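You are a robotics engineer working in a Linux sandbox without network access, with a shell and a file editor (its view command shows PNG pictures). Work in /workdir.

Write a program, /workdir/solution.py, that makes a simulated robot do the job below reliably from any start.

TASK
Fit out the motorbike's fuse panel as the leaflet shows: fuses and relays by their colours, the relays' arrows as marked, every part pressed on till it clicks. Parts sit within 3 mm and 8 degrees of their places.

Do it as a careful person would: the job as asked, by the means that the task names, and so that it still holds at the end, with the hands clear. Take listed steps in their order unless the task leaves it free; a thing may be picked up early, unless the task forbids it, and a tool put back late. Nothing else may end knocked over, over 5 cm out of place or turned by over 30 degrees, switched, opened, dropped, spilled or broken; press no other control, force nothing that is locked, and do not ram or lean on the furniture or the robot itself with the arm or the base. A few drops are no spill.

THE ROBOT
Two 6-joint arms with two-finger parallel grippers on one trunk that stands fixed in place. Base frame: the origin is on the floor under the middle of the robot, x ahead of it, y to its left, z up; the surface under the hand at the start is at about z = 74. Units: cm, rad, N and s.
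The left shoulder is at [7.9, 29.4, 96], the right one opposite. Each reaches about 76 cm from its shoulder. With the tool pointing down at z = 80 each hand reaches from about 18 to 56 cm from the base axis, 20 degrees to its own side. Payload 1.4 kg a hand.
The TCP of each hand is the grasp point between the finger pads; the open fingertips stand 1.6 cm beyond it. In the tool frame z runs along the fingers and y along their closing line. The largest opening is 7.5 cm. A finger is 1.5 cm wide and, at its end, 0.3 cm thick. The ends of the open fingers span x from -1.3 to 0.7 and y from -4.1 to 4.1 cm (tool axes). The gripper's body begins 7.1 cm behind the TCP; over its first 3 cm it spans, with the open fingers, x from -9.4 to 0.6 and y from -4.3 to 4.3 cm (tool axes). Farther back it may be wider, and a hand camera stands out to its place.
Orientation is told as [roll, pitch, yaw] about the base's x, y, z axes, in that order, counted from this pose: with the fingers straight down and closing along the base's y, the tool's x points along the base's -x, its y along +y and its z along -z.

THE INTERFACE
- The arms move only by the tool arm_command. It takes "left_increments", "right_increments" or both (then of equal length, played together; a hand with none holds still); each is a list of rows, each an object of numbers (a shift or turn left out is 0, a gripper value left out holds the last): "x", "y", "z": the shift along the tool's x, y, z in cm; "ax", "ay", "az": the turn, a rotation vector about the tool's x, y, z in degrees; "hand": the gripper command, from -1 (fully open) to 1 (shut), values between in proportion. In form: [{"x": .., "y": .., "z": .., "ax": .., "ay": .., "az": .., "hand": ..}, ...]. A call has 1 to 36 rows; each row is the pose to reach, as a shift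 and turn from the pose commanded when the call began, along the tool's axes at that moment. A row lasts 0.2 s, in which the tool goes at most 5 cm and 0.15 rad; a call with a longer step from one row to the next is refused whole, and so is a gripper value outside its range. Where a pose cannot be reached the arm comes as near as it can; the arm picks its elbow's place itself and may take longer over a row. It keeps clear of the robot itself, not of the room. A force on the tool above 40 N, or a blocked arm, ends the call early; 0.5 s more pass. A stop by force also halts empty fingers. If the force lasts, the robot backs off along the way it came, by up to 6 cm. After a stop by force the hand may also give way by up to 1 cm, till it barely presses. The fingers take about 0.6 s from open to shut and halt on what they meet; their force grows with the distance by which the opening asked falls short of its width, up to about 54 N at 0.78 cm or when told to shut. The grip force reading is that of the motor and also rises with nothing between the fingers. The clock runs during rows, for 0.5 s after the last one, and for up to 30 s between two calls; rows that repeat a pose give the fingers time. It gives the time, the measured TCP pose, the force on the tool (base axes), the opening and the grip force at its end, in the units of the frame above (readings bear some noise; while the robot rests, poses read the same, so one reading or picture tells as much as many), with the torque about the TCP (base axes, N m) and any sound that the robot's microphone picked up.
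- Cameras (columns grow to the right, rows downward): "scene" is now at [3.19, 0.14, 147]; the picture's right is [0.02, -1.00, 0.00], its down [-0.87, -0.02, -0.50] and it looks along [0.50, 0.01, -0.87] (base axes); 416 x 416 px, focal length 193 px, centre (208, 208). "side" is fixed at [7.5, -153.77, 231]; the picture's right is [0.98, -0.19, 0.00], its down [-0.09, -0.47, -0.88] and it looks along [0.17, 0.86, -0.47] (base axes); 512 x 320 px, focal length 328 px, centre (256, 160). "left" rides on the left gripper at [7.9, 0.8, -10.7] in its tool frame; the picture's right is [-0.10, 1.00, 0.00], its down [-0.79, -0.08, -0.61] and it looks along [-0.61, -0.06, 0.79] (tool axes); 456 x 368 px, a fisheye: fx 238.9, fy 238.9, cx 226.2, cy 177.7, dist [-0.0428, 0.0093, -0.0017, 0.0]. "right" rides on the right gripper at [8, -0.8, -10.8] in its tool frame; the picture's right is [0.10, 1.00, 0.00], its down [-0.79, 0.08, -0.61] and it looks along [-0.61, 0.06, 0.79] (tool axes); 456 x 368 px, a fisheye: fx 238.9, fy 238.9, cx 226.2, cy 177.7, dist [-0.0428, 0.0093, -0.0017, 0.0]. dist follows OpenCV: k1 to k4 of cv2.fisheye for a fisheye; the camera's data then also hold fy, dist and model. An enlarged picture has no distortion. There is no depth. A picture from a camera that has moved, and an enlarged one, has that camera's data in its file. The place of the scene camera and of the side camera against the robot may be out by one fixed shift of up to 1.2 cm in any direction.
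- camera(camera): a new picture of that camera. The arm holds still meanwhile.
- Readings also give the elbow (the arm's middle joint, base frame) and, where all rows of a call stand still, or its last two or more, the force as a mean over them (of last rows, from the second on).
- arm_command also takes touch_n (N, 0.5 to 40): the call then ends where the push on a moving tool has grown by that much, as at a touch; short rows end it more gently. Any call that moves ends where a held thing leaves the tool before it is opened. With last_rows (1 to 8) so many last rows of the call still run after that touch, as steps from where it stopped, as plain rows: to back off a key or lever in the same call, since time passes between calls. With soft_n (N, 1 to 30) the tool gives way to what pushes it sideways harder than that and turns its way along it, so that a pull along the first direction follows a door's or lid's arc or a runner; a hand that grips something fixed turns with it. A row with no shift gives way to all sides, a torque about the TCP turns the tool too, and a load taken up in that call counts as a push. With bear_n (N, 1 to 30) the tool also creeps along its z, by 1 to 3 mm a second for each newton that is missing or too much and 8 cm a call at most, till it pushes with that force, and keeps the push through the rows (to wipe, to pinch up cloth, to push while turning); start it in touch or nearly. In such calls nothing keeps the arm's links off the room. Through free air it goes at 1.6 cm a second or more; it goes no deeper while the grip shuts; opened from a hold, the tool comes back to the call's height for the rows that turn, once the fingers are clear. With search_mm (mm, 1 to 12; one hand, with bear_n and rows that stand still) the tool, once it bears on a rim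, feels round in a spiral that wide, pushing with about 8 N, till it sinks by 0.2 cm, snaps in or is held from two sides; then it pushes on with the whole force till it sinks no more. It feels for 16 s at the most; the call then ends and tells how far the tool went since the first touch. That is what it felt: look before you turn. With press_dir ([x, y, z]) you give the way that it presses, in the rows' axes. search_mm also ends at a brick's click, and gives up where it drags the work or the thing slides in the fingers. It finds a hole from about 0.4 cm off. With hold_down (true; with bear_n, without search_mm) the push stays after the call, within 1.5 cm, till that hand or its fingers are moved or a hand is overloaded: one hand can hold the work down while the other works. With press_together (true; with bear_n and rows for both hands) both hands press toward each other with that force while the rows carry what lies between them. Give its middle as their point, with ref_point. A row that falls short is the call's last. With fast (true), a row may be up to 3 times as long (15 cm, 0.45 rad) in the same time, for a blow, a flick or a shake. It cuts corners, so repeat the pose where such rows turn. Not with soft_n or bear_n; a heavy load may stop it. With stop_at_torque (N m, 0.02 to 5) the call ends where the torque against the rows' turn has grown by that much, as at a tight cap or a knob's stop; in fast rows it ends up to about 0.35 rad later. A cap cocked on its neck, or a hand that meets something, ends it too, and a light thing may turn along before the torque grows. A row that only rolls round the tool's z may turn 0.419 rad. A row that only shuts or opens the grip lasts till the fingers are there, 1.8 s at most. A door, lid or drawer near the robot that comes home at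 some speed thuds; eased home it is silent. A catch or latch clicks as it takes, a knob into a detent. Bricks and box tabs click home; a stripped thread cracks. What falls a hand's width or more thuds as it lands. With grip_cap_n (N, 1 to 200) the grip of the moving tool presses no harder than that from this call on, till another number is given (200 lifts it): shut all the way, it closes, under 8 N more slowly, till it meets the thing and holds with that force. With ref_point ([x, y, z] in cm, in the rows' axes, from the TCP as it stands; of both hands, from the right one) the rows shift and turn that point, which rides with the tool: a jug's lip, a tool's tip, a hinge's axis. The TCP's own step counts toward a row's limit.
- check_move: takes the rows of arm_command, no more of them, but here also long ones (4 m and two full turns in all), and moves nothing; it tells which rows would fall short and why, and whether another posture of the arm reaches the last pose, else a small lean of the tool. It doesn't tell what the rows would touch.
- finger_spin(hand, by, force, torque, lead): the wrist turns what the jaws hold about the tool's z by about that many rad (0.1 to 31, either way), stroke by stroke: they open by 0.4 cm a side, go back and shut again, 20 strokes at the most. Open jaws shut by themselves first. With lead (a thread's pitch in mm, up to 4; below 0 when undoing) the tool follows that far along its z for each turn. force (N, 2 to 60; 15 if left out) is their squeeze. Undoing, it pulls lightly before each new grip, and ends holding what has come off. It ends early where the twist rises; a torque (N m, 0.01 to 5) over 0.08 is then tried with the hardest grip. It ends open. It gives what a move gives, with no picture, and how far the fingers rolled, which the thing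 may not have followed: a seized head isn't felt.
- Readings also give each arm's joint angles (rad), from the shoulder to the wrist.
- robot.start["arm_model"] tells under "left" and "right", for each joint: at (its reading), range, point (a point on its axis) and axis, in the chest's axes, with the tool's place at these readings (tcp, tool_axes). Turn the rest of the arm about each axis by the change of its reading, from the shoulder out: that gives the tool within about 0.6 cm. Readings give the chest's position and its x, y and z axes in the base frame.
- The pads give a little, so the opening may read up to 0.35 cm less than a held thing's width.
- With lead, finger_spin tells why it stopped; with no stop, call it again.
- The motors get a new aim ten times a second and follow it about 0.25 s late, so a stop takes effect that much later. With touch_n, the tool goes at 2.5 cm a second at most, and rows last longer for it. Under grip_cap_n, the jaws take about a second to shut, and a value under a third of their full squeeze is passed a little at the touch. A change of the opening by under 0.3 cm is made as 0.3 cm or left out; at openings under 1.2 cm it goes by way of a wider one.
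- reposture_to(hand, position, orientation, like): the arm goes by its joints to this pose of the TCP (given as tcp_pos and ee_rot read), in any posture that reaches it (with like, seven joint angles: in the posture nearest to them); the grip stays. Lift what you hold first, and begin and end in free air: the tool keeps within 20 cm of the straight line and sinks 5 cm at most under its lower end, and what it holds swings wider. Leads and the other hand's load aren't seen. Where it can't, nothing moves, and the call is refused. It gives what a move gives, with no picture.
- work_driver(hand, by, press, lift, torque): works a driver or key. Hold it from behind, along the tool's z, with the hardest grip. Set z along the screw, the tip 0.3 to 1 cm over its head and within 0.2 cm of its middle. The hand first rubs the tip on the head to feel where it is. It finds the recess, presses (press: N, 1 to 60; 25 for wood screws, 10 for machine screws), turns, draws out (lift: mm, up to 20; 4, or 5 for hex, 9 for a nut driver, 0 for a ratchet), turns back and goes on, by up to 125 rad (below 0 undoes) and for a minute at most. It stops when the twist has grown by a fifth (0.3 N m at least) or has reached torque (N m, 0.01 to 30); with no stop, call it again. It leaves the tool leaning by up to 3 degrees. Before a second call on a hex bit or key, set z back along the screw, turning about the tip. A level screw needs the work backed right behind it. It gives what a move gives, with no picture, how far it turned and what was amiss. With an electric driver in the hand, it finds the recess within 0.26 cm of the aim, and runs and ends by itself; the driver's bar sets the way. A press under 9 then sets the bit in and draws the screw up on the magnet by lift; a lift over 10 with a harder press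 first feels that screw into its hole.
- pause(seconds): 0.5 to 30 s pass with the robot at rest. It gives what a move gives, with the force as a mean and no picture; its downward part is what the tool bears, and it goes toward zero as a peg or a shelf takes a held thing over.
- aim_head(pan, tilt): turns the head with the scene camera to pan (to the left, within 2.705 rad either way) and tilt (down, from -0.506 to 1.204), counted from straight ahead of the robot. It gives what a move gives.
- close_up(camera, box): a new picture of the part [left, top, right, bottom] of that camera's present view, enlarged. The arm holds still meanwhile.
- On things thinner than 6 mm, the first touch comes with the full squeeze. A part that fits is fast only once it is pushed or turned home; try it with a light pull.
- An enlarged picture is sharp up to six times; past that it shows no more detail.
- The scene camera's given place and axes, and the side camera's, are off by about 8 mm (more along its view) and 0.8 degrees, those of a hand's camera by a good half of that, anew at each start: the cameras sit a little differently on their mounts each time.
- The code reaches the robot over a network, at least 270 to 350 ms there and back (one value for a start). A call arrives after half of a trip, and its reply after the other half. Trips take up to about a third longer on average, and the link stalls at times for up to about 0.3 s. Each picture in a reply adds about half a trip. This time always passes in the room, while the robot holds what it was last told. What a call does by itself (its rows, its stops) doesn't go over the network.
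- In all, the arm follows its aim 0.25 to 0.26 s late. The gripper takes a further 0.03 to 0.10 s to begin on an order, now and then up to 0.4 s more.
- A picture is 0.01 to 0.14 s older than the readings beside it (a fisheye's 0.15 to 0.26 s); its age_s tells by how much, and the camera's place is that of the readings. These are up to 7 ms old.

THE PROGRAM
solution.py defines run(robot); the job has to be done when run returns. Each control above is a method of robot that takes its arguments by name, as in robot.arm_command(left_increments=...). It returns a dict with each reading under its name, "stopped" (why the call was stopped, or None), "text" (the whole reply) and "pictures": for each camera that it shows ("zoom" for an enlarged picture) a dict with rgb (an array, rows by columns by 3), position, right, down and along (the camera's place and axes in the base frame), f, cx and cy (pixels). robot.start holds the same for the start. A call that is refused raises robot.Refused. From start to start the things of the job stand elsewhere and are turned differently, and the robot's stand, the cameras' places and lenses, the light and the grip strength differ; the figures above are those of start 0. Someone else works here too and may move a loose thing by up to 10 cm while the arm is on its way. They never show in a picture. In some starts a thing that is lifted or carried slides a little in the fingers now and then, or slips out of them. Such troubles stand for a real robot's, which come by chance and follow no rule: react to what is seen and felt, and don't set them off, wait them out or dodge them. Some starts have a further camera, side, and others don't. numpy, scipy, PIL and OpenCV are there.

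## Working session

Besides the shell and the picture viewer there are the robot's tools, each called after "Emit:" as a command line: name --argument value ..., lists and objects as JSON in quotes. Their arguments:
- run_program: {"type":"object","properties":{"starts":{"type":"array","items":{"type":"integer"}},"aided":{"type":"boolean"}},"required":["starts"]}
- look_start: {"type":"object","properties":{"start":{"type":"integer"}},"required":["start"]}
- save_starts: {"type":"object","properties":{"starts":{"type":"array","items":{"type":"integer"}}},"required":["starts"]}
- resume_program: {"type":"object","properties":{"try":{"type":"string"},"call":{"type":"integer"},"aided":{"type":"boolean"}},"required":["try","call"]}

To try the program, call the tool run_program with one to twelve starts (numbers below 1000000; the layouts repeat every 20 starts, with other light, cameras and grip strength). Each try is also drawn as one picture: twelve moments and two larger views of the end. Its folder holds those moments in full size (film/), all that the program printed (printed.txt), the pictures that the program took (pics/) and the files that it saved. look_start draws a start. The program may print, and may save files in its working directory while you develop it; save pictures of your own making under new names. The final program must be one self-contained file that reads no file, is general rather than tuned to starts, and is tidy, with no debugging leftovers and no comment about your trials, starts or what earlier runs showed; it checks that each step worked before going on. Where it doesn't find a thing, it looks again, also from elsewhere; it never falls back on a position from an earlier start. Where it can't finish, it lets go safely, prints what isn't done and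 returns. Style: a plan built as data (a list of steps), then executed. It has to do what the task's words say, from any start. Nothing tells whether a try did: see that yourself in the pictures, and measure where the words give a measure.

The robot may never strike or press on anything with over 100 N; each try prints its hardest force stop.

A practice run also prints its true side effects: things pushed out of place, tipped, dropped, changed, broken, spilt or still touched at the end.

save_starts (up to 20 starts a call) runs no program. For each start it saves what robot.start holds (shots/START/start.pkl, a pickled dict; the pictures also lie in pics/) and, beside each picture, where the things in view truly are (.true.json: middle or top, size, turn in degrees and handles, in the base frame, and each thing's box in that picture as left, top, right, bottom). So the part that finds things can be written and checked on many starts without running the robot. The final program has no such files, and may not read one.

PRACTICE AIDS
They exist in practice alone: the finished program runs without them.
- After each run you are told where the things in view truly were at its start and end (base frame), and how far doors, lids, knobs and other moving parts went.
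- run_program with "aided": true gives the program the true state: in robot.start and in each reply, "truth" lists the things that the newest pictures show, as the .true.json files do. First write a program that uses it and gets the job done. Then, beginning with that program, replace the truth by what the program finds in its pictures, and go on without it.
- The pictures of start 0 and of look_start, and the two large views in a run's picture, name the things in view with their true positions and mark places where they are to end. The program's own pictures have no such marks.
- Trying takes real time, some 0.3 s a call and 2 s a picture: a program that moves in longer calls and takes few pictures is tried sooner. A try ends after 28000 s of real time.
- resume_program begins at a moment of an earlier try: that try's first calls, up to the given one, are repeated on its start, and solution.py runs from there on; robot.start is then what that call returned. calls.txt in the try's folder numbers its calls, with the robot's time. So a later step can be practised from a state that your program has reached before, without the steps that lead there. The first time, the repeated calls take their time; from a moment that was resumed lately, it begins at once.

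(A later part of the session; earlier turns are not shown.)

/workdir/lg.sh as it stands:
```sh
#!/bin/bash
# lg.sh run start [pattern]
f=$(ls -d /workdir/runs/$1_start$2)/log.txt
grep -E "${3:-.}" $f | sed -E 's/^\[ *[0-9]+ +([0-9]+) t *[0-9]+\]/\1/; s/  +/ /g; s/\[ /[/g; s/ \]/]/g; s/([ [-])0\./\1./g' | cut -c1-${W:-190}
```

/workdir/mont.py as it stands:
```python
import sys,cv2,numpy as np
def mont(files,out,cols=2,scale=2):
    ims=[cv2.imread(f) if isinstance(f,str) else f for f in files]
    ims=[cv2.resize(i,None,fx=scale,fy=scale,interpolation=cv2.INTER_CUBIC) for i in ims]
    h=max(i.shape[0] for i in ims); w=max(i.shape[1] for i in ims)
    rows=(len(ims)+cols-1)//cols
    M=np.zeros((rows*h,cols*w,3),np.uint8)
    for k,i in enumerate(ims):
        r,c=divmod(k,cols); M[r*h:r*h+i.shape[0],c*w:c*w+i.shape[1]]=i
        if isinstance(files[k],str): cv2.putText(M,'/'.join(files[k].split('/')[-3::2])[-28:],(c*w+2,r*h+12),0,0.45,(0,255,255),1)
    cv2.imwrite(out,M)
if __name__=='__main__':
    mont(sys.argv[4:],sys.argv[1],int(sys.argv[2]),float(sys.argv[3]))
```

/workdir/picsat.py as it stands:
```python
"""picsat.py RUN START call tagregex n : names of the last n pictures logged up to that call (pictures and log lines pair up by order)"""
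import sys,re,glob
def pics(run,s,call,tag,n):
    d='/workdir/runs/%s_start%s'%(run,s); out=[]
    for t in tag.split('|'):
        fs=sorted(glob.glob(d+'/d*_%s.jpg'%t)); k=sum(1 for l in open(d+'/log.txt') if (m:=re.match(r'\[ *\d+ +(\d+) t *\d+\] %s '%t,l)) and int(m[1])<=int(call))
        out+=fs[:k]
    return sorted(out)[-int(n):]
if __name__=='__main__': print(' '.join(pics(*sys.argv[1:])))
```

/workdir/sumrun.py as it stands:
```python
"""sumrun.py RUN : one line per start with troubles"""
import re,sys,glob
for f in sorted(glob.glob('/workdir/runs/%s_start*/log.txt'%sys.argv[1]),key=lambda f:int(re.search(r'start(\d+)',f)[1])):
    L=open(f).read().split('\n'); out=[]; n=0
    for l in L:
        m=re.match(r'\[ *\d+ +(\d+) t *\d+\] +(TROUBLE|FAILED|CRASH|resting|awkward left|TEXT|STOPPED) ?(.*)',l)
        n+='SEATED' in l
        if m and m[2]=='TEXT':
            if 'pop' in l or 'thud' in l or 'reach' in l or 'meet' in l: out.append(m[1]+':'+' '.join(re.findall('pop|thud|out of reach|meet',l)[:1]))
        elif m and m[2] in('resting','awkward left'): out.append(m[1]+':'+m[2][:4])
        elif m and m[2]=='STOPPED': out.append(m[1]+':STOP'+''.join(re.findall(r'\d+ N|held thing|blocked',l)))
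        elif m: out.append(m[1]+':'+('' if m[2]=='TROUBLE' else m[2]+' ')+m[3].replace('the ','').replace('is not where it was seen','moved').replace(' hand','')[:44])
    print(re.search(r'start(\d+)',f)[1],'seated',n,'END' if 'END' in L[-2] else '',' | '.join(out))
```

Emit:
run_program --starts '[52,53,54,55,56,57,58,59,62,64,68,70]'

```text
start 52: the program ran to its end; ended at 2452 s after 1061 calls; force stops 0; side effects: none; picture: runs/044_start52/film.png
truly, at the start (base frame, cm): yellow blade fuse middle [41.9, 29.1, 74.3], turned 33.0 degrees; red blade fuse middle [43.7, 34.1, 74.3], turned -146.0 degrees; blue blade fuse middle [30.3, 16.1, 74.3], turned -67.0 degrees; green blade fuse middle [32.0, 2.1, 74.3], turned 99.0 degrees; white relay middle [52.6, 22.5, 77.4], turned -94.0 degrees; blue relay middle [49.2, 30.4, 75.4], turned -95.0 degrees; flasher can middle [67.1, 4.2, 75.5], turned -156.0 degrees; red ignition unit middle [44.4, -18.3, 75.2], turned -2.0 degrees; clear fuse lid middle [34.1, -13.8, 75.2], turned -177.0 degrees; orange blade fuse middle [36.5, 17.0, 76.3], turned -90.0 degrees; fuse stand middle [36.5, 17.0, 75.0], turned -90.0 degrees; relay stand middle [48.8, 22.8, 75.2], turned -94.0 degrees; flasher stand middle [51.0, -12.5, 75.2], turned -90.0 degrees; float chamber lid middle [58.7, 41.2, 77.2], turned -90.0 degrees; brass float middle [65.2, 36.5, 77.8], turned -90.0 degrees; carburettor parts board middle [65.5, 41.5, 77.0], turned -90.0 degrees
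truly, at the end (base frame, cm): yellow blade fuse middle [47.4, 6.1, 78.7], turned -90.0 degrees; red blade fuse middle [47.4, 10.9, 78.7], turned -90.0 degrees; blue blade fuse middle [47.4, 13.3, 78.7], turned -90.0 degrees; green blade fuse middle [47.4, 8.5, 78.7], turned 90.0 degrees; white relay middle [52.6, 22.5, 77.4], turned -94.0 degrees; blue relay middle [54.6, 5.9, 78.6], turned -90.0 degrees; flasher can middle [54.6, -0.9, 78.9], turned -89.0 degrees; red ignition unit middle [47.4, -0.9, 80.1], turned 90.0 degrees; clear fuse lid middle [47.4, 9.7, 78.8], turned -90.0 degrees; float chamber lid middle [58.7, 41.2, 77.2], turned -90.0 degrees
FAILED fit the white relay the white relay is nowhere to be seen

start 53: the program ran to its end; ended at 2518 s after 1191 calls; force stops 0; side effects: none; picture: runs/044_start53/film.png
truly, at the start (base frame, cm): yellow blade fuse middle [39.6, 42.5, 74.3], turned 172.0 degrees; red blade fuse middle [39.0, 37.2, 74.3], turned 48.0 degrees; blue blade fuse middle [41.7, 21.4, 74.3], turned 144.0 degrees; green blade fuse middle [38.3, 10.3, 74.3], turned -171.0 degrees; white relay middle [48.8, 38.0, 75.4], turned 165.0 degrees; blue relay middle [48.3, 30.0, 77.4], turned 86.0 degrees; flasher can middle [57.3, -5.1, 75.5], turned -56.0 degrees; red ignition unit middle [46.1, -2.8, 76.4], turned -147.0 degrees; clear fuse lid middle [35.8, -4.3, 75.2], turned -78.0 degrees; orange blade fuse middle [36.5, 22.0, 76.3], turned -90.0 degrees; fuse stand middle [36.5, 22.0, 75.0], turned -90.0 degrees; relay stand middle [52.1, 29.8, 75.2], turned -94.0 degrees; flasher stand middle [48.7, -9.5, 75.2], turned -94.0 degrees; float chamber lid middle [58.7, 46.2, 77.2], turned -90.0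 degrees; brass float middle [65.2, 41.5, 77.8], turned -90.0 degrees
truly, at the end (base frame, cm): yellow blade fuse middle [47.4, 11.1, 78.8], turned 90.0 degrees; red blade fuse middle [47.4, 15.9, 78.7], turned 90.0 degrees; blue blade fuse middle [47.4, 18.3, 78.7], turned -90.0 degrees; green blade fuse middle [47.4, 13.5, 78.7], turned 90.0 degrees; white relay middle [54.6, 17.5, 78.6], turned -90.0 degrees; blue relay middle [48.3, 30.0, 77.4], turned 86.0 degrees; flasher can middle [54.6, 4.1, 78.9], turned 89.0 degrees; red ignition unit middle [47.4, 4.1, 80.1], turned -90.0 degrees; clear fuse lid middle [47.4, 14.7, 78.8], turned -90.0 degrees; float chamber lid middle [58.7, 46.2, 77.2], turned -90.0 degrees; orange blade fuse middle [36.5, 22.0, 76.3], turned -90.0 degrees
FAILED fit the blue relay the blue relay is nowhere to be seen

start 54: the program ran to its end; ended at 2092 s after 1113 calls; force stops 0; side effects: none; picture: runs/044_start54/film.png
truly, at the start (base frame, cm): yellow blade fuse middle [36.4, 29.1, 74.3], turned -118.0 degrees; red blade fuse middle [41.7, 19.6, 74.3], turned -166.0 degrees; blue blade fuse middle [30.9, 20.4, 74.3], turned -155.0 degrees; green blade fuse middle [30.9, -0.3, 74.3], turned 123.0 degrees; white relay middle [62.0, 27.2, 75.4], turned 159.0 degrees; blue relay middle [46.5, 31.4, 75.4], turned 21.0 degrees; flasher can middle [32.6, 5.0, 75.5], turned -7.0 degrees; red ignition unit middle [47.4, -8.6, 76.7], turned 102.0 degrees; clear fuse lid middle [36.8, -7.5, 75.2], turned -93.0 degrees; orange blade fuse middle [36.5, 17.0, 76.3], turned -90.0 degrees; fuse stand middle [36.5, 17.0, 75.0], turned -90.0 degrees; relay stand middle [49.9, 25.9, 75.2], turned -97.0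 degrees; flasher stand middle [54.0, -13.9, 75.2], turned -88.0 degrees; float chamber lid middle [58.7, 41.2, 77.2], turned -90.0 degrees; brass float middle [65.2, 36.5, 77.8], turned -90.0 degrees
truly, at the end (base frame, cm): yellow blade fuse middle [47.4, 6.1, 78.7], turned -90.0 degrees; red blade fuse middle [47.4, 10.9, 78.7], turned 90.0 degrees; blue blade fuse middle [47.4, 13.3, 78.7], turned 90.0 degrees; green blade fuse middle [47.4, 8.5, 78.7], turned -90.0 degrees; white relay middle [54.6, 12.5, 78.6], turned -90.0 degrees; blue relay middle [54.6, 5.9, 78.6], turned -90.0 degrees; flasher can middle [54.6, -0.9, 78.9], turned 90.0 degrees; red ignition unit middle [47.4, -0.9, 80.1], turned 90.0 degrees; clear fuse lid middle [47.4, 9.7, 78.8], turned -90.0 degrees; float chamber lid middle [58.7, 41.2, 77.2], turned -90.0 degrees

start 55: the program ran to its end; ended at 1829 s after 959 calls; force stops 0; side effects: none; picture: runs/044_start55/film.png
truly, at the start (base frame, cm): yellow blade fuse middle [38.2, 26.8, 74.3], turned -166.0 degrees; red blade fuse middle [41.9, 13.9, 74.3], turned -173.0 degrees; blue blade fuse middle [24.8, 14.5, 74.3], turned -77.0 degrees; green blade fuse middle [23.9, 0.0, 74.3], turned -107.0 degrees; white relay middle [59.6, 11.6, 76.0], turned -14.0 degrees; blue relay middle [50.7, 23.3, 75.4], turned -25.0 degrees; flasher can middle [49.2, -14.1, 75.5], turned 79.0 degrees; red ignition unit middle [34.2, -8.4, 75.2], turned 128.0 degrees; clear fuse lid middle [26.3, -8.8, 75.2], turned -79.0 degrees; orange blade fuse middle [31.5, 12.0, 76.3], turned -90.0 degrees; flasher stand middle [42.0, -17.1, 75.2], turned -105.0 degrees; fuse stand middle [31.5, 12.0, 75.0], turned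 -90.0 degrees; float chamber lid middle [53.7, 36.2, 77.2], turned -90.0 degrees; relay stand middle [52.3, 17.6, 75.2], turned -110.0 degrees; black carburettor top middle [59.0, 41.5, 77.2], turned -90.0 degrees
truly, at the end (base frame, cm): yellow blade fuse middle [42.4, 1.1, 78.7], turned 90.0 degrees; red blade fuse middle [42.4, 5.9, 78.7], turned 90.0 degrees; blue blade fuse middle [42.4, 8.3, 78.7], turned 90.0 degrees; green blade fuse middle [42.4, 3.5, 78.7], turned 90.0 degrees; white relay middle [49.6, 7.5, 78.6], turned -90.0 degrees; blue relay middle [49.6, 0.9, 78.7], turned -90.0 degrees; flasher can middle [49.6, -5.9, 78.9], turned 89.0 degrees; red ignition unit middle [42.4, -5.9, 80.1], turned -90.0 degrees; clear fuse lid middle [42.4, 4.7, 78.8], turned -90.0 degrees; float chamber lid middle [53.7, 36.2, 77.2], turned -90.0 degrees; black carburettor top middle [59.0, 41.5, 77.2], turned -90.0 degrees

start 56: the program ran to its end; ended at 1804 s after 991 calls; force stops 1, the hardest at 40 N; side effects: none; picture: runs/044_start56/film.png
truly, at the start (base frame, cm): yellow blade fuse middle [46.5, 19.1, 74.3], turned 75.0 degrees; red blade fuse middle [47.6, 32.1, 74.3], turned -97.0 degrees; blue blade fuse middle [47.1, 11.0, 74.3], turned 5.0 degrees; green blade fuse middle [36.5, 12.9, 74.3], turned 124.0 degrees; white relay middle [59.5, 28.7, 75.4], turned -12.0 degrees; blue relay middle [53.9, 29.9, 75.4], turned -141.0 degrees; flasher can middle [60.1, -18.2, 76.3], turned -164.0 degrees; red ignition unit middle [43.7, -16.5, 75.2], turned -165.0 degrees; clear fuse lid middle [39.1, 1.5, 75.2], turned -54.0 degrees; orange blade fuse middle [41.5, 17.0, 76.3], turned -90.0 degrees; fuse stand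 middle [41.5, 17.0, 75.0], turned -90.0 degrees; relay stand middle [56.0, 23.5, 75.2], turned -90.0 degrees; flasher stand middle [56.3, -13.4, 75.2], turned -88.0 degrees; float chamber lid middle [63.7, 41.2, 77.2], turned -90.0 degrees
truly, at the end (base frame, cm): yellow blade fuse middle [52.4, 6.1, 78.7], turned 90.0 degrees; red blade fuse middle [52.4, 10.9, 78.7], turned 90.0 degrees; blue blade fuse middle [52.4, 13.3, 78.7], turned -90.0 degrees; green blade fuse middle [52.4, 8.5, 78.7], turned 90.0 degrees; white relay middle [59.6, 12.5, 78.6], turned -90.0 degrees; blue relay middle [59.6, 5.9, 78.6], turned -91.0 degrees; flasher can middle [59.6, -0.9, 78.9], turned -89.0 degrees; red ignition unit middle [52.4, -0.9, 80.1], turned -90.0 degrees; clear fuse lid middle [52.4, 9.7, 78.8], turned -90.0 degrees

start 57: the program ran to its end; ended at 1888 s after 973 calls; force stops 1, the hardest at 40 N; side effects: none; picture: runs/044_start57/film.png
truly, at the start (base frame, cm): yellow blade fuse middle [40.1, 29.4, 74.3], turned -121.0 degrees; red blade fuse middle [43.0, 35.4, 74.3], turned -97.0 degrees; blue blade fuse middle [41.9, 17.9, 74.3], turned -89.0 degrees; green blade fuse middle [38.5, 6.0, 74.3], turned -112.0 degrees; white relay middle [55.4, 18.6, 75.8], turned 90.0 degrees; blue relay middle [50.2, 32.5, 75.4], turned -24.0 degrees; flasher can middle [39.2, -0.2, 75.5], turned 124.0 degrees; red ignition unit middle [32.3, -1.5, 75.2], turned -91.0 degrees; clear fuse lid middle [36.9, -12.6, 75.2], turned -41.0 degrees; orange blade fuse middle [36.5, 17.0, 76.3], turned -90.0 degrees; fuse stand middle [36.5, 17.0, 75.0], turned -90.0 degrees; relay stand middle [51.0, 23.5, 75.2], turned -90.0 degrees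; flasher stand middle [51.0, -12.5, 75.2], turned -90.0 degrees; float chamber lid middle [58.7, 41.2, 77.2], turned -90.0 degrees; brass float middle [65.2, 36.5, 77.8], turned -90.0 degrees; carburettor parts board middle [65.5, 41.5, 77.0], turned -90.0 degrees
truly, at the end (base frame, cm): yellow blade fuse middle [47.4, 6.1, 78.7], turned 90.0 degrees; red blade fuse middle [47.4, 10.9, 78.7], turned 90.0 degrees; blue blade fuse middle [47.4, 13.3, 78.7], turned -90.0 degrees; green blade fuse middle [47.4, 8.5, 78.7], turned 90.0 degrees; white relay middle [54.6, 12.5, 78.6], turned -90.0 degrees; blue relay middle [54.6, 5.9, 78.6], turned -90.0 degrees; flasher can middle [54.6, -0.9, 78.9], turned 91.0 degrees; red ignition unit middle [47.4, -0.9, 80.1], turned -90.0 degrees; clear fuse lid middle [47.4, 9.7, 78.8], turned -90.0 degrees; float chamber lid middle [58.7, 41.2, 77.2], turned -90.0 degrees

start 58: the program ran to its end; ended at 1702 s after 913 calls; force stops 0; side effects: none; picture: runs/044_start58/film.png
truly, at the start (base frame, cm): yellow blade fuse middle [30.5, 27.4, 74.3], turned -5.0 degrees; red blade fuse middle [30.4, 18.7, 74.3], turned 87.0 degrees; blue blade fuse middle [33.4, 13.0, 75.1], turned 178.0 degrees; green blade fuse middle [29.4, 6.5, 74.3], turned -97.0 degrees; white relay middle [52.3, 24.6, 75.4], turned -114.0 degrees; blue relay middle [45.5, 18.1, 76.0], turned 90.0 degrees; flasher can middle [30.6, 0.7, 75.5], turned 153.0 degrees; red ignition unit middle [23.0, -1.5, 75.2], turned -57.0 degrees; clear fuse lid middle [24.4, -13.5, 75.2], turned 176.0 degrees; orange blade fuse middle [26.5, 17.0, 76.3], turned -90.0 degrees; relay stand middle [41.0, 23.5, 75.2], turned -90.0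 degrees; fuse stand middle [26.5, 17.0, 75.0], turned -90.0 degrees; flasher stand middle [41.0, -12.5, 75.2], turned -90.0 degrees; float chamber lid middle [48.7, 41.2, 77.2], turned -90.0 degrees; brass float middle [55.2, 36.5, 77.8], turned -90.0 degrees; carburettor parts board middle [55.5, 41.5, 77.0], turned -90.0 degrees
truly, at the end (base frame, cm): yellow blade fuse middle [37.4, 6.1, 78.7], turned 90.0 degrees; red blade fuse middle [37.4, 10.9, 78.7], turned 90.0 degrees; blue blade fuse middle [37.5, 13.3, 78.7], turned 90.0 degrees; green blade fuse middle [37.4, 8.5, 78.7], turned 90.0 degrees; white relay middle [44.6, 12.5, 78.6], turned -90.0 degrees; blue relay middle [44.6, 5.9, 78.6], turned -90.0 degrees; flasher can middle [44.6, -0.9, 78.9], turned -90.0 degrees; red ignition unit middle [37.4, -0.9, 80.1], turned -90.0 degrees; clear fuse lid middle [37.4, 9.7, 78.8], turned 90.0 degrees; float chamber lid middle [48.7, 41.2, 77.2], turned -90.0 degrees; black carburettor top middle [54.0, 46.5, 77.2], turned -90.0 degrees; carburettor parts board middle [55.5, 41.5, 77.0], turned -90.0 degrees; brass float middle [55.2, 36.5, 77.8], turned -90.0 degrees; throttle slide middle [61.7, 47.3, 77.5], turned -115.0 degrees; relay stand middle [41.0, 23.5, 75.2], turned -90.0 degrees

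start 59: the program ran to its end; ended at 1597 s after 897 calls; force stops 0; side effects: none; picture: runs/044_start59/film.png
truly, at the start (base frame, cm): yellow blade fuse middle [42.1, 21.0, 74.3], turned 7.0 degrees; red blade fuse middle [36.6, 21.6, 74.3], turned 9.0 degrees; blue blade fuse middle [41.5, 3.6, 76.3], turned -90.0 degrees; green blade fuse middle [32.5, 7.6, 74.3], turned 135.0 degrees; white relay middle [60.6, 17.7, 75.4], turned -8.0 degrees; blue relay middle [49.1, 22.3, 75.4], turned 51.0 degrees; flasher can middle [62.6, -28.6, 75.5], turned 141.0 degrees; red ignition unit middle [44.5, -25.2, 75.2], turned 48.0 degrees; clear fuse lid middle [40.1, -14.4, 75.2], turned -17.0 degrees; orange blade fuse middle [41.5, 7.0, 76.3], turned -90.0 degrees; fuse stand middle [41.5, 7.0, 75.0], turned -90.0 degrees; relay stand middle [54.2, 14.1, 75.2], turned -100.0 degrees; flasher stand middle [56.0, -22.5, 75.2], turned -90.0 degrees; float chamber lid middle [63.7, 31.2, 77.2], turned -90.0 degrees
truly, at the end (base frame, cm): yellow blade fuse middle [52.4, -3.9, 78.7], turned -90.0 degrees; red blade fuse middle [52.4, 0.9, 78.7], turned -90.0 degrees; blue blade fuse middle [52.4, 3.3, 78.7], turned -90.0 degrees; green blade fuse middle [52.4, -1.5, 78.7], turned 90.0 degrees; white relay middle [59.6, 2.5, 78.6], turned -90.0 degrees; blue relay middle [59.6, -4.1, 78.6], turned -90.0 degrees; flasher can middle [59.6, -10.9, 78.9], turned -90.0 degrees; red ignition unit middle [52.4, -10.9, 80.1], turned -91.0 degrees; clear fuse lid middle [52.4, -0.3, 78.8], turned -90.0 degrees

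start 62: the program ran to its end; ended at 1851 s after 954 calls; force stops 0; side effects: none; picture: runs/044_start62/film.png
truly, at the start (base frame, cm): yellow blade fuse middle [31.3, 36.8, 74.3], turned 144.0 degrees; red blade fuse middle [38.0, 26.9, 74.3], turned 3.0 degrees; blue blade fuse middle [31.9, 8.0, 74.3], turned 77.0 degrees; green blade fuse middle [35.3, 15.0, 74.3], turned -146.0 degrees; white relay middle [58.0, 31.3, 75.4], turned 131.0 degrees; blue relay middle [41.1, 35.3, 75.4], turned 33.0 degrees; flasher can middle [54.4, 3.9, 77.0], turned 94.0 degrees; red ignition unit middle [24.4, 16.2, 75.2], turned -103.0 degrees; clear fuse lid middle [30.9, -8.7, 75.2], turned -6.0 degrees; orange blade fuse middle [31.5, 22.0, 76.3], turned -90.0 degrees; fuse stand middle [31.5, 22.0, 75.0], turned -90.0 degrees; relay stand middle [49.3, 26.9, 75.2], turned -90.0 degrees; flasher stand middle [46.0, -7.5, 75.2], turned -90.0 degrees; float chamber lid middle [53.7, 46.2, 77.2], turned -90.0 degrees; brass float middle [60.2, 41.5, 77.8], turned -90.0 degrees; carburettor parts board middle [60.5, 46.5, 77.0], turned -90.0 degrees
truly, at the end (base frame, cm): yellow blade fuse middle [42.4, 11.1, 78.7], turned 90.0 degrees; red blade fuse middle [42.4, 15.9, 78.7], turned -90.0 degrees; blue blade fuse middle [42.4, 18.3, 78.7], turned -90.0 degrees; green blade fuse middle [42.4, 13.5, 78.7], turned 90.0 degrees; white relay middle [49.6, 17.4, 78.6], turned -90.0 degrees; blue relay middle [49.6, 10.8, 78.6], turned -90.0 degrees; flasher can middle [49.6, 4.1, 78.9], turned -89.0 degrees; red ignition unit middle [42.4, 4.1, 80.1], turned -90.0 degrees; clear fuse lid middle [42.4, 14.7, 78.8], turned -91.0 degrees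; float chamber lid middle [53.7, 46.2, 77.2], turned -90.0 degrees; black carburettor top middle [59.0, 51.5, 77.2], turned -90.0 degrees; orange blade fuse middle [31.5, 22.0, 76.3], turned -90.0 degrees; fuse stand middle [31.5, 22.0, 75.0], turned -90.0 degrees; brass float middle [60.2, 41.5, 77.8], turned -90.0 degrees; carburettor parts board middle [60.5, 46.5, 77.0], turned -90.0 degrees; relay stand middle [49.3, 26.9, 75.2], turned -90.0 degrees

start 64: the program ran to its end; ended at 1703 s after 914 calls; force stops 0; side effects: none; picture: runs/044_start64/film.png
truly, at the start (base frame, cm): yellow blade fuse middle [42.0, 42.7, 74.3], turned -90.0 degrees; red blade fuse middle [25.8, 28.0, 74.3], turned -79.0 degrees; blue blade fuse middle [42.1, 38.7, 74.3], turned -68.0 degrees; green blade fuse middle [38.2, 21.3, 75.1], turned 128.0 degrees; white relay middle [55.0, 38.2, 75.4], turned -136.0 degrees; blue relay middle [47.5, 39.9, 75.4], turned -165.0 degrees; flasher can middle [28.7, 1.9, 75.5], turned -60.0 degrees; red ignition unit middle [36.8, 13.9, 75.3], turned -92.0 degrees; clear fuse lid middle [27.5, 11.2, 75.2], turned 102.0 degrees; orange blade fuse middle [31.5, 27.0, 76.3], turned -90.0 degrees; fuse stand middle [31.5, 27.0, 75.0], turned -90.0 degrees; relay stand middle [46.6, 32.7, 75.2], turned -88.0 degrees; flasher stand middle [46.0, -2.5, 75.2], turned -90.0 degrees; float chamber lid middle [53.7, 51.2, 77.2], turned -90.0 degrees; brass float middle [60.2, 46.5, 77.8], turned -90.0 degrees; carburettor parts board middle [60.5, 51.5, 77.0], turned -90.0 degrees
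truly, at the end (base frame, cm): yellow blade fuse middle [42.4, 16.1, 78.7], turned 90.0 degrees; red blade fuse middle [42.4, 20.9, 78.7], turned 90.0 degrees; blue blade fuse middle [42.4, 23.3, 78.7], turned 90.0 degrees; green blade fuse middle [42.4, 18.5, 78.8], turned -90.0 degrees; white relay middle [49.6, 22.5, 78.6], turned -90.0 degrees; blue relay middle [49.6, 15.9, 78.6], turned -89.0 degrees; flasher can middle [49.6, 9.1, 78.9], turned -90.0 degrees; red ignition unit middle [42.4, 9.1, 80.1], turned 90.0 degrees; clear fuse lid middle [42.4, 19.7, 78.8], turned 90.0 degrees; float chamber lid middle [53.7, 51.2, 77.2], turned -90.0 degrees; orange blade fuse middle [31.5, 27.0, 76.3], turned -90.0 degrees; fuse stand middle [31.5, 27.0, 75.0], turned -90.0 degrees; relay stand middle [46.6, 32.7, 75.2], turned -88.0 degrees; black carburettor top middle [59.0, 56.5, 77.2], turned -90.0 degrees; brass float middle [60.2, 46.5, 77.8], turned -90.0 degrees; carburettor parts board middle [60.5, 51.5, 77.0], turned -90.0 degrees

start 68: the program ran to its end; ended at 2926 s after 1525 calls; force stops 0; side effects: none; picture: runs/044_start68/film.png
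truly, at the start (base frame, cm): yellow blade fuse middle [45.5, 37.4, 74.3], turned -159.0 degrees; red blade fuse middle [39.3, 33.8, 74.3], turned -149.0 degrees; blue blade fuse middle [46.5, 16.4, 74.3], turned -108.0 degrees; green blade fuse middle [36.2, 16.2, 74.3], turned 51.0 degrees; white relay middle [51.8, 34.5, 75.4], turned 57.0 degrees; blue relay middle [51.2, 22.9, 76.1], turned 90.0 degrees; flasher can middle [67.4, -9.7, 75.5], turned 91.0 degrees; red ignition unit middle [35.7, 6.6, 75.2], turned 44.0 degrees; clear fuse lid middle [38.7, -5.8, 75.2], turned -133.0 degrees; orange blade fuse middle [41.5, 22.0, 76.3], turned -90.0 degrees; fuse stand middle [41.5, 22.0, 75.0], turned -90.0 degrees; relay stand middle [57.9, 27.7, 75.2], turned -88.0 degrees; flasher stand middle [56.0, -7.5, 75.2], turned -90.0 degrees; float chamber lid middle [63.7, 46.2, 77.2], turned -90.0 degrees
truly, at the end (base frame, cm): 
FAILED fit the yellow fuse the right arm cannot reach its aim

start 70: the program ran to its end; ended at 1747 s after 937 calls; force stops 0; side effects: none; picture: runs/044_start70/film.png
truly, at the start (base frame, cm): yellow blade fuse middle [40.6, 29.3, 74.3], turned 162.0 degrees; blue blade fuse middle [30.9, 20.0, 74.3], turned 109.0 degrees; green blade fuse middle [30.9, -2.9, 74.3], turned 168.0 degrees; white relay middle [61.3, 15.1, 75.4], turned 149.0 degrees; blue relay middle [41.8, 16.9, 75.4], turned -77.0 degrees; flasher can middle [59.3, -7.2, 77.1], turned -92.0 degrees; red ignition unit middle [49.2, -23.3, 75.2], turned -179.0 degrees; clear fuse lid middle [36.5, -16.0, 75.2], turned -18.0 degrees; orange blade fuse middle [36.5, 12.0, 76.3], turned -90.0 degrees; fuse stand middle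 [36.5, 12.0, 75.0], turned -90.0 degrees; relay stand middle [51.0, 18.5, 75.2], turned -90.0 degrees; flasher stand middle [51.0, -17.5, 75.2], turned -90.0 degrees; float chamber lid middle [58.7, 36.2, 77.2], turned -90.0 degrees
truly, at the end (base frame, cm): yellow blade fuse middle [47.4, 1.1, 78.7], turned 90.0 degrees; red blade fuse middle [47.4, 5.9, 78.7], turned 90.0 degrees; blue blade fuse middle [47.4, 8.3, 78.7], turned 90.0 degrees; green blade fuse middle [47.4, 3.5, 78.7], turned 90.0 degrees; white relay middle [54.6, 7.5, 78.6], turned -90.0 degrees; blue relay middle [54.6, 0.9, 78.6], turned -90.0 degrees; flasher can middle [54.6, -5.9, 78.9], turned -90.0 degrees; red ignition unit middle [47.4, -5.9, 80.1], turned -90.0 degrees; clear fuse lid middle [47.4, 4.7, 78.8], turned 90.0 degrees
```

```bash
cd /workdir && R=$(ls runs | tail -1 | cut -c1-3) && echo $R && python3 sumrun.py $R 2>&1 | cut -c1-420
```

```text
044
52 seated 8 END 182:white relay moved  | 195:white relay moved  | 208:white relay moved  | 240:white relay moved  | 266:white relay moved  | 292:white relay moved  | 326:white relay moved  | 349:white relay is nowhere to be seen  | 349:FAILED fit white relay white relay is nowhere to be | 358:awkw | 485:STOPheld thing | 485:right arm was stopped: stopped in row 6 (rig | 978:lid has slid in left 
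53 seated 8 END 81:blue relay moved  | 94:blue relay moved  | 107:blue relay moved  | 130:blue relay is nowhere to be seen  | 153:blue relay is nowhere to be seen  | 176:blue relay is nowhere to be seen  | 208:blue relay moved  | 231:blue relay is nowhere to be seen  | 231:FAILED fit blue relay blue relay is nowhere to be s | 378:right missed flasher can  | 497:right camera does not make out socket  | 644:left missed
54 seated 9 END 82:blue relay moved  | 239:rest | 1015:lid has slid in left  | 1023:lid has slid in left  | 1029:lid has slid in left 
55 seated 9 END 656:green fuse did not find its socket  | 724:red fuse has slid in left  | 725:rest
56 seated 9 END 191:white relay has slid in left  | 207:white relay has slid in left  | 789:rest | 869:STOP40 N | 911:lid has slid in left 
57 seated 9 END 293:flasher can moved  | 596:green fuse has slid in left  | 748:STOP40 N | 774:left missed blue fuse  | 858:left missed blue fuse 
58 seated 9 END 695:awkw | 801:blue fuse did not find its socket 
59 seated 9 END 183:STOPheld thing | 183:left arm was stopped: stopped in row 6 (left | 864:left camera does not make out socket  | 896:left camera does not make out socket 
62 seated 9 END 81:blue relay moved  | 629:rest
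64 seated 9 END 546:awkw | 710:left missed red fuse 
68 seated 8 END 116:rest | 593:left missed yellow fuse  | 623:left missed yellow fuse  | 654:left missed yellow fuse  | 667:yellow fuse has slid in right  | 670:rest | 729:STOPheld thing | 729:left arm was stopped: stopped in row 17 (lef | 738:awkw | 749:left missed yellow fuse  | 760:awkw | 775:pop | 825:yellow fuse is not held as it should be  | 830:right arm cannot reach its aim  | 830:FAILED fit yellow fuse right
70 seated 9 END 
```

```bash
cd /workdir && W=160 ./lg.sh 044 52 "TROUBLE|identify white|confirm|spot white|stand " | awk '$1>=170 && $1<=210' | cut -c1-160; W=160 ./lg.sh 044 53 "TROUBLE|identify blue rel|confirm|spot blue rel" | awk '$1<=108' | cut -c1-160; python3 mont.py /tmp/m.png 4 0.8 $(python3 picsat.py 044 52 182 "confirm" 2) $(python3 picsat.py 044 53 81 "confirm" 2)
```

```text
175 identify white relay .6 [-.15 .02 .99]
176 stand relay stand .89 [.04 .03 .03 -.01 .01 -.05]
179 identify white relay .4 [.01 -.01 1.]
179 confirm white relay [. .] [1.8 17.07 3.22] [-.2 .02 .98]
182 identify white relay .68 [-.02 .01 1.]
182 confirm white relay [. . .] [1.82 17.17 3.35] [-.19 .02 .98]
182 TROUBLE the white relay is not where it was seen 
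185 spot white relay .24 [.93 16.82 4.47]
188 identify white relay .65 [-.02 -.02 1.]
189 stand relay stand .89 [-.01 -.05 .03 . . -.09]
192 identify white relay .59 [.01 .01 1.]
192 confirm white relay [. .] [1.66 17.19 3.34] [-.12 -.06 .99]
195 identify white relay .66 [-.01 -.01 1.]
195 confirm white relay [. . .] [1.58 17.09 3.34] [-.05 -.02 1.]
195 TROUBLE the white relay is not where it was seen 
198 spot white relay .14 [.82 16.77 4.63]
201 identify white relay .57 [-.03 -.03 1.]
202 stand relay stand .88 [-.01 -.05 .03 -. . .24]
205 identify white relay .43 [.01 -. 1.]
205 confirm white relay [. .] [1.53 16.96 3.48] [. -. 1.]
208 identify white relay .67 [-.01 .01 1.]
208 confirm white relay [. . .] [1.54 16.99 3.5] [-.01 .01 1.]
208 TROUBLE the white relay is not where it was seen 
9 spot blue relay .5 None
9 spot blue relay .38 [-3.35 19.26 4.4]
74 identify blue relay .54 [-. .03 1.]
78 identify blue relay .49 [.1 .02 .99]
78 confirm blue relay [. .] [-2.87 19.47 3.32] [.02 .01 1.]
81 identify blue relay .65 [. .02 1.]
81 confirm blue relay [. . .] [-2.84 19.46 3.34] [.02 .01 1.]
81 TROUBLE the blue relay is not where it was seen 
84 spot blue relay .23 [-3.44 19.19 4.56]
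87 identify blue relay .56 [-.02 -.05 1.]
91 identify blue relay .61 [.08 -.04 1.]
91 confirm blue relay [. .] [-2.86 19.49 3.38] [.02 -. 1.]
94 identify blue relay .61 [-. .03 1.]
94 confirm blue relay [. . .] [-2.82 19.45 3.36] [. .02 1.]
94 TROUBLE the blue relay is not where it was seen 
97 spot blue relay .13 [-3.46 19.21 4.58]
100 identify blue relay .58 [.01 . 1.]
104 identify blue relay .51 [.11 .04 .99]
104 confirm blue relay [. .] [-2.87 19.39 3.3] [.03 -.02 1.]
107 identify blue relay .55 [.04 .01 1.]
107 confirm blue relay [. . .] [-2.85 19.37 3.29] [.02 -. 1.]
107 TROUBLE the blue relay is not where it was seen 
```

View /tmp/m.png

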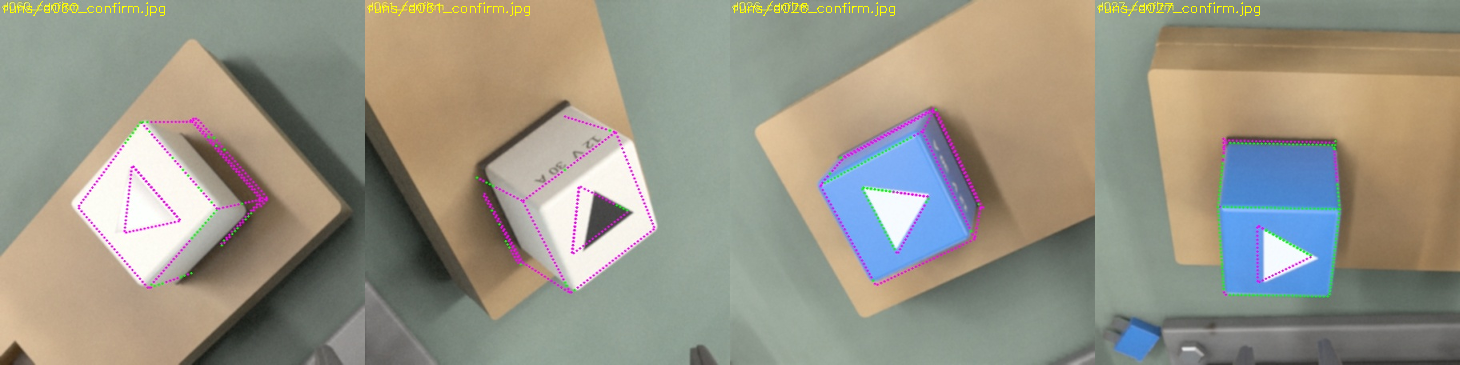

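```bash
cd /workdir && W=230 ./lg.sh 044 68 "TROUBLE|SEATED|chain|settled|shut|confirm|STOP|TEXT|awk|resting|FAILED|CRASH|eased|check " | awk '$1>=505 && $1<=900' | cut -c1-215
```

```text
509 TEXT arm_command heard: snap
511 eased [-.01 -.05 .07 .47 1.56 -.06] [4.51 -.12 1.87] snap
515 check ignition unit .84 758 [.09 .04 .03 .7 1.03 .86] True
515 SEATED ignition unit
525 confirm yellow fuse [.82 .53 .82 .54] [-10.67 27.13 .5] [.93 .36 .01]
525 chain yellow fuse 7.08 [('left', [.0, 1.0, .0], [-1.0, .0, .0], [.0, .3, 1.0]), ('right', [.3, .0, 1.0], [.0, 1.0, .0], [1.0, .0, .1]), ('left', [.3, .0, -1.0], [.0, 1.0, .0], [-.5, .0, .8])] [1.2, 1.3]
538 settled [-.11 .03 .17 -.01 -.17 -.09] [4.9 -.2 9.5]
539 shut left 1.73 1.87 [3. .3 8.8]
541 chain yellow fuse 6.29 [('left', [.0, 1.0, .0], [-1.0, .0, .0], [.0, .3, 1.2]), ('right', [.1, .0, 1.0], [.0, 1.0, .0], [1.2, .0, .2]), ('left', [.2, .0, -1.0], [.0, 1.0, .0], [-.4, .0, .8])] [1.2, 1.3]
562 settled [.02 .03 .03 -.26 -.09 -.02] [.9 .5 .5]
563 shut right .41 .5 [.6 1.9 1.4]
567 chain yellow fuse 3.6 [('right', [.1, .0, 1.0], [.0, 1.0, .0], [1.2, .0, .4]), ('left', [.1, .0, -1.0], [.0, 1.0, .0], [-.9, .0, .8])] [1.2]
581 settled [-.01 .04 -.02 -.03 -.2 -.08] [3.1 1.7 .]
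586 settled [-.04 -.08 .04 .13 -.13 .42] [.5 .7 .1]
591 settled [-. -. .05 -.15 .07 -.18] [-.7 .9 .6]
593 shut left 1.3 .5 [.1 -.8 .]
593 TROUBLE the left hand missed the yellow fuse 
596 chain yellow fuse 3.41 [('right', [.1, .0, 1.0], [.0, 1.0, .0], [1.3, -.0, .4]), ('left', [.2, .0, -1.0], [.0, 1.0, .0], [-.9, .0, .7])] [1.2]
612 settled [-.04 -. -.01 -.07 .01 -.09] [.6 -.6 -1.5]
617 settled [.03 -.03 .03 .02 -.07 .24] [. .6 .7]
621 settled [-.02 -.01 -. -.02 -. -.11] [-2.7 -.4 1.7]
623 shut left 1.3 .5 [2.1 .3 -.8]
623 TROUBLE the left hand missed the yellow fuse 
626 chain yellow fuse 2.75 [('right', [.1, .0, 1.0], [.0, 1.0, .0], [1.4, -.0, .1]), ('left', [.1, .0, -1.0], [.0, 1.0, .0], [-.5, .0, .7])] [1.3]
644 settled [-.03 .05 -.01 .02 -.19 -.34] [-.1 -.3 -1.2]
649 settled [-.14 -.04 .02 .28 -.13 .18] [.4 .9 1.3]
652 settled [.04 -.02 -.04 -.26 -.03 .19] [-1.1 .1 1.2]
654 shut left 1.3 .5 [.9 .3 1.2]
654 TROUBLE the left hand missed the yellow fuse 
657 chain yellow fuse 3.04 [('right', [.1, .0, 1.0], [.0, 1.0, .0], [1.4, -.0, .2]), ('left', [.1, .0, -1.0], [.0, 1.0, .0], [-.7, .0, .7])] [1.2]
667 TROUBLE the yellow fuse has slid in the right hand 
670 chain yellow fuse 4.09 [('right', [.1, .0, 1.0], [.0, 1.0, .0], [1.2, -.0, .6]), ('left', [.2, .0, -1.0], [.0, 1.0, .0], [-1.2, .0, .7])] [1.3]
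670 chain yellow fuse 4.29 [('right', [.0, -.1, 1.0], [-1.0, .0, .0], [-.0, -.1, .7]), ('left', [-.2, .0, -1.0], [.0, -1.0, .0], [.2, -.0, .7])] [1.9]
670 resting yellow fuse [4.65] [-. . -1. -13.63 -3.85 1.25] .0
685 confirm yellow fuse [.34 .3 .52 .59] [-13.53 -3.36 1.2] [.01 . -1.]
685 chain yellow fuse inf [] []
685 chain yellow fuse 5.56 [('right', [.0, .0, 1.0], [.0, -1.0, .0], [-1.4, .0, .7]), ('left', [-.2, .0, -1.0], [.0, -1.0, .0], [.9, -.0, .8])] [1.2]
699 settled [-.05 .11 .2 -.27 .05 -.07] [2.7 2.7 -.5]
700 shut right .41 .5 [-.5 -.5 .9]
702 chain yellow fuse 3.35 [('right', [.0, .0, 1.0], [.0, -1.0, .0], [-1.5, -.0, .7]), ('left', [-.2, .0, -1.0], [.0, -1.0, .0], [.9, -.0, .7])] [1.2]
717 settled [-.05 -. -.02 -.08 -.22 .08] [.6 1.6 -2.]
720 settled [.02 -.04 -.02 -.06 -.18 .51] [-4. -2.3 .4]
723 settled [-.03 -. -.01 .1 -.11 .29] [-1.4 .3 1.3]
724 shut left .38 .5 [-.1 .2 .5]
729 STOPPED stopped in row 17 (left hand): the held thing left the tool; the commanded pose is now the measured one
729 TROUBLE the left arm was stopped: stopped in row 17 (left hand): the held thing left the tool; the commanded pose is now the measured one 
738 confirm yellow fuse [.64 .41 .74 .54] [-3.01 -2.1 4.2] [-.03 -.05 1.]
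738 chain yellow fuse inf [] []
738 chain yellow fuse inf [] []
738 awkward left 2.86 .28 [3. 48.24 .51 -.26 1.21 1.28] 46.46
738 awkward right 9.29 .05 [. 28.83 .41 -.06 15.94 .12] 34.54
748 settled [-.01 .05 .03 -.02 .12 .02] [-3.7 1.7 2.]
749 shut left .0 1.87 [-1.3 .9 1.4]
749 TROUBLE the left hand missed the yellow fuse 
760 confirm yellow fuse [.63 .45 .49 .37] [-2.71 -2.98 4.69] [.23 .16 .96]
760 chain yellow fuse inf [] []
760 chain yellow fuse inf [] []
760 awkward left 2.11 .39 [1. 18.28 1. -.44 6.41 -.17] 7.16
760 awkward right 15.84 -.25 [1. 44.34 1.08 -.52 -2.49 -2.8] 28.04
774 settled [.01 .01 .01 -.14 .04 .21] [-3.8 2.7 1.1]
775 TEXT arm_command heard: pop
775 shut left .38 .5 [5.2 -1.8 3.7]
777 chain yellow fuse 6.19 [('left', [-.3, .0, -1.0], [.0, -1.0, .0], [-1.1, .0, -.0]), ('right', [-.5, .0, .8], [.0, -1.0, .0], [.6, -.0, .5]), ('left', [.2, .0, -1.0], [.0, 1.0, .0], [-.7, .0, .8])] [1.4, 1.3]
795 settled [.08 .01 .01 .08 .33 .06] [-.4 .5 -1.3]
796 shut right .38 .5 [1.1 .3 .2]
800 chain yellow fuse 4.17 [('right', [-.6, .0, .8], [.0, -1.0, .0], [.5, -.0, .6]), ('left', [.2, .0, -1.0], [.0, 1.0, .0], [-.9, .0, .8])] [1.6]
817 settled [.02 .01 .01 -.2 .21 .16] [-.7 .4 .5]
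818 shut left .41 .5 [-1.5 1.2 1.4]
825 TROUBLE the yellow fuse is not held as it should be 
827 chain yellow fuse 4.65 [('left', [-.3, .0, -1.0], [.0, 1.0, .0], [-.7, -.0, 1.2]), ('right', [.0, .0, 1.0], [-1.0, .0, .0], [-.0, -.0, .5]), ('left', [-.2, .0, -1.0], [.0, -1.0, .0], [.1, -.0, .7])] [1.2, 1.2]
830 TROUBLE the right arm cannot reach its aim 
830 FAILED fit the yellow fuse the right arm cannot reach its aim
831 chain yellow fuse 2.13 [('left', [.1, .0, -1.0], [.0, 1.0, .0], [-.2, .0, .4])] []
831 resting yellow fuse [2.38] [. . 1. -12.8 -2.28 .65] .0
845 confirm green fuse [.77 .46 .77 .45] [-20.03 5.79 .34] [-.63 -.78 .03]
845 chain green fuse 5.7 [('right', [.0, 1.0, -.3], [1.0, .0, .0], [.0, .2, .0]), ('left', [-.2, .0, -1.0], [.0, -1.0, .0], [.2, -.0, .8])] [2.0]
863 settled [.05 .07 .13 -.04 -.02 -.07] [-3. -4.6 7.4]
864 shut right 1.73 1.87 [1.9 2.6 9.9]
866 chain green fuse 3.7 [('right', [.0, 1.0, -.3], [1.0, .0, .0], [.0, .2, -.2]), ('left', [.3, .0, -.9], [.0, 1.0, .0], [-.0, .0, .8])] [1.3]
883 settled [-.01 -.02 .04 .06 -.07 -.12] [-.4 -.7 1.]
884 shut left .41 .5 [-.8 -1.4 .9]
```

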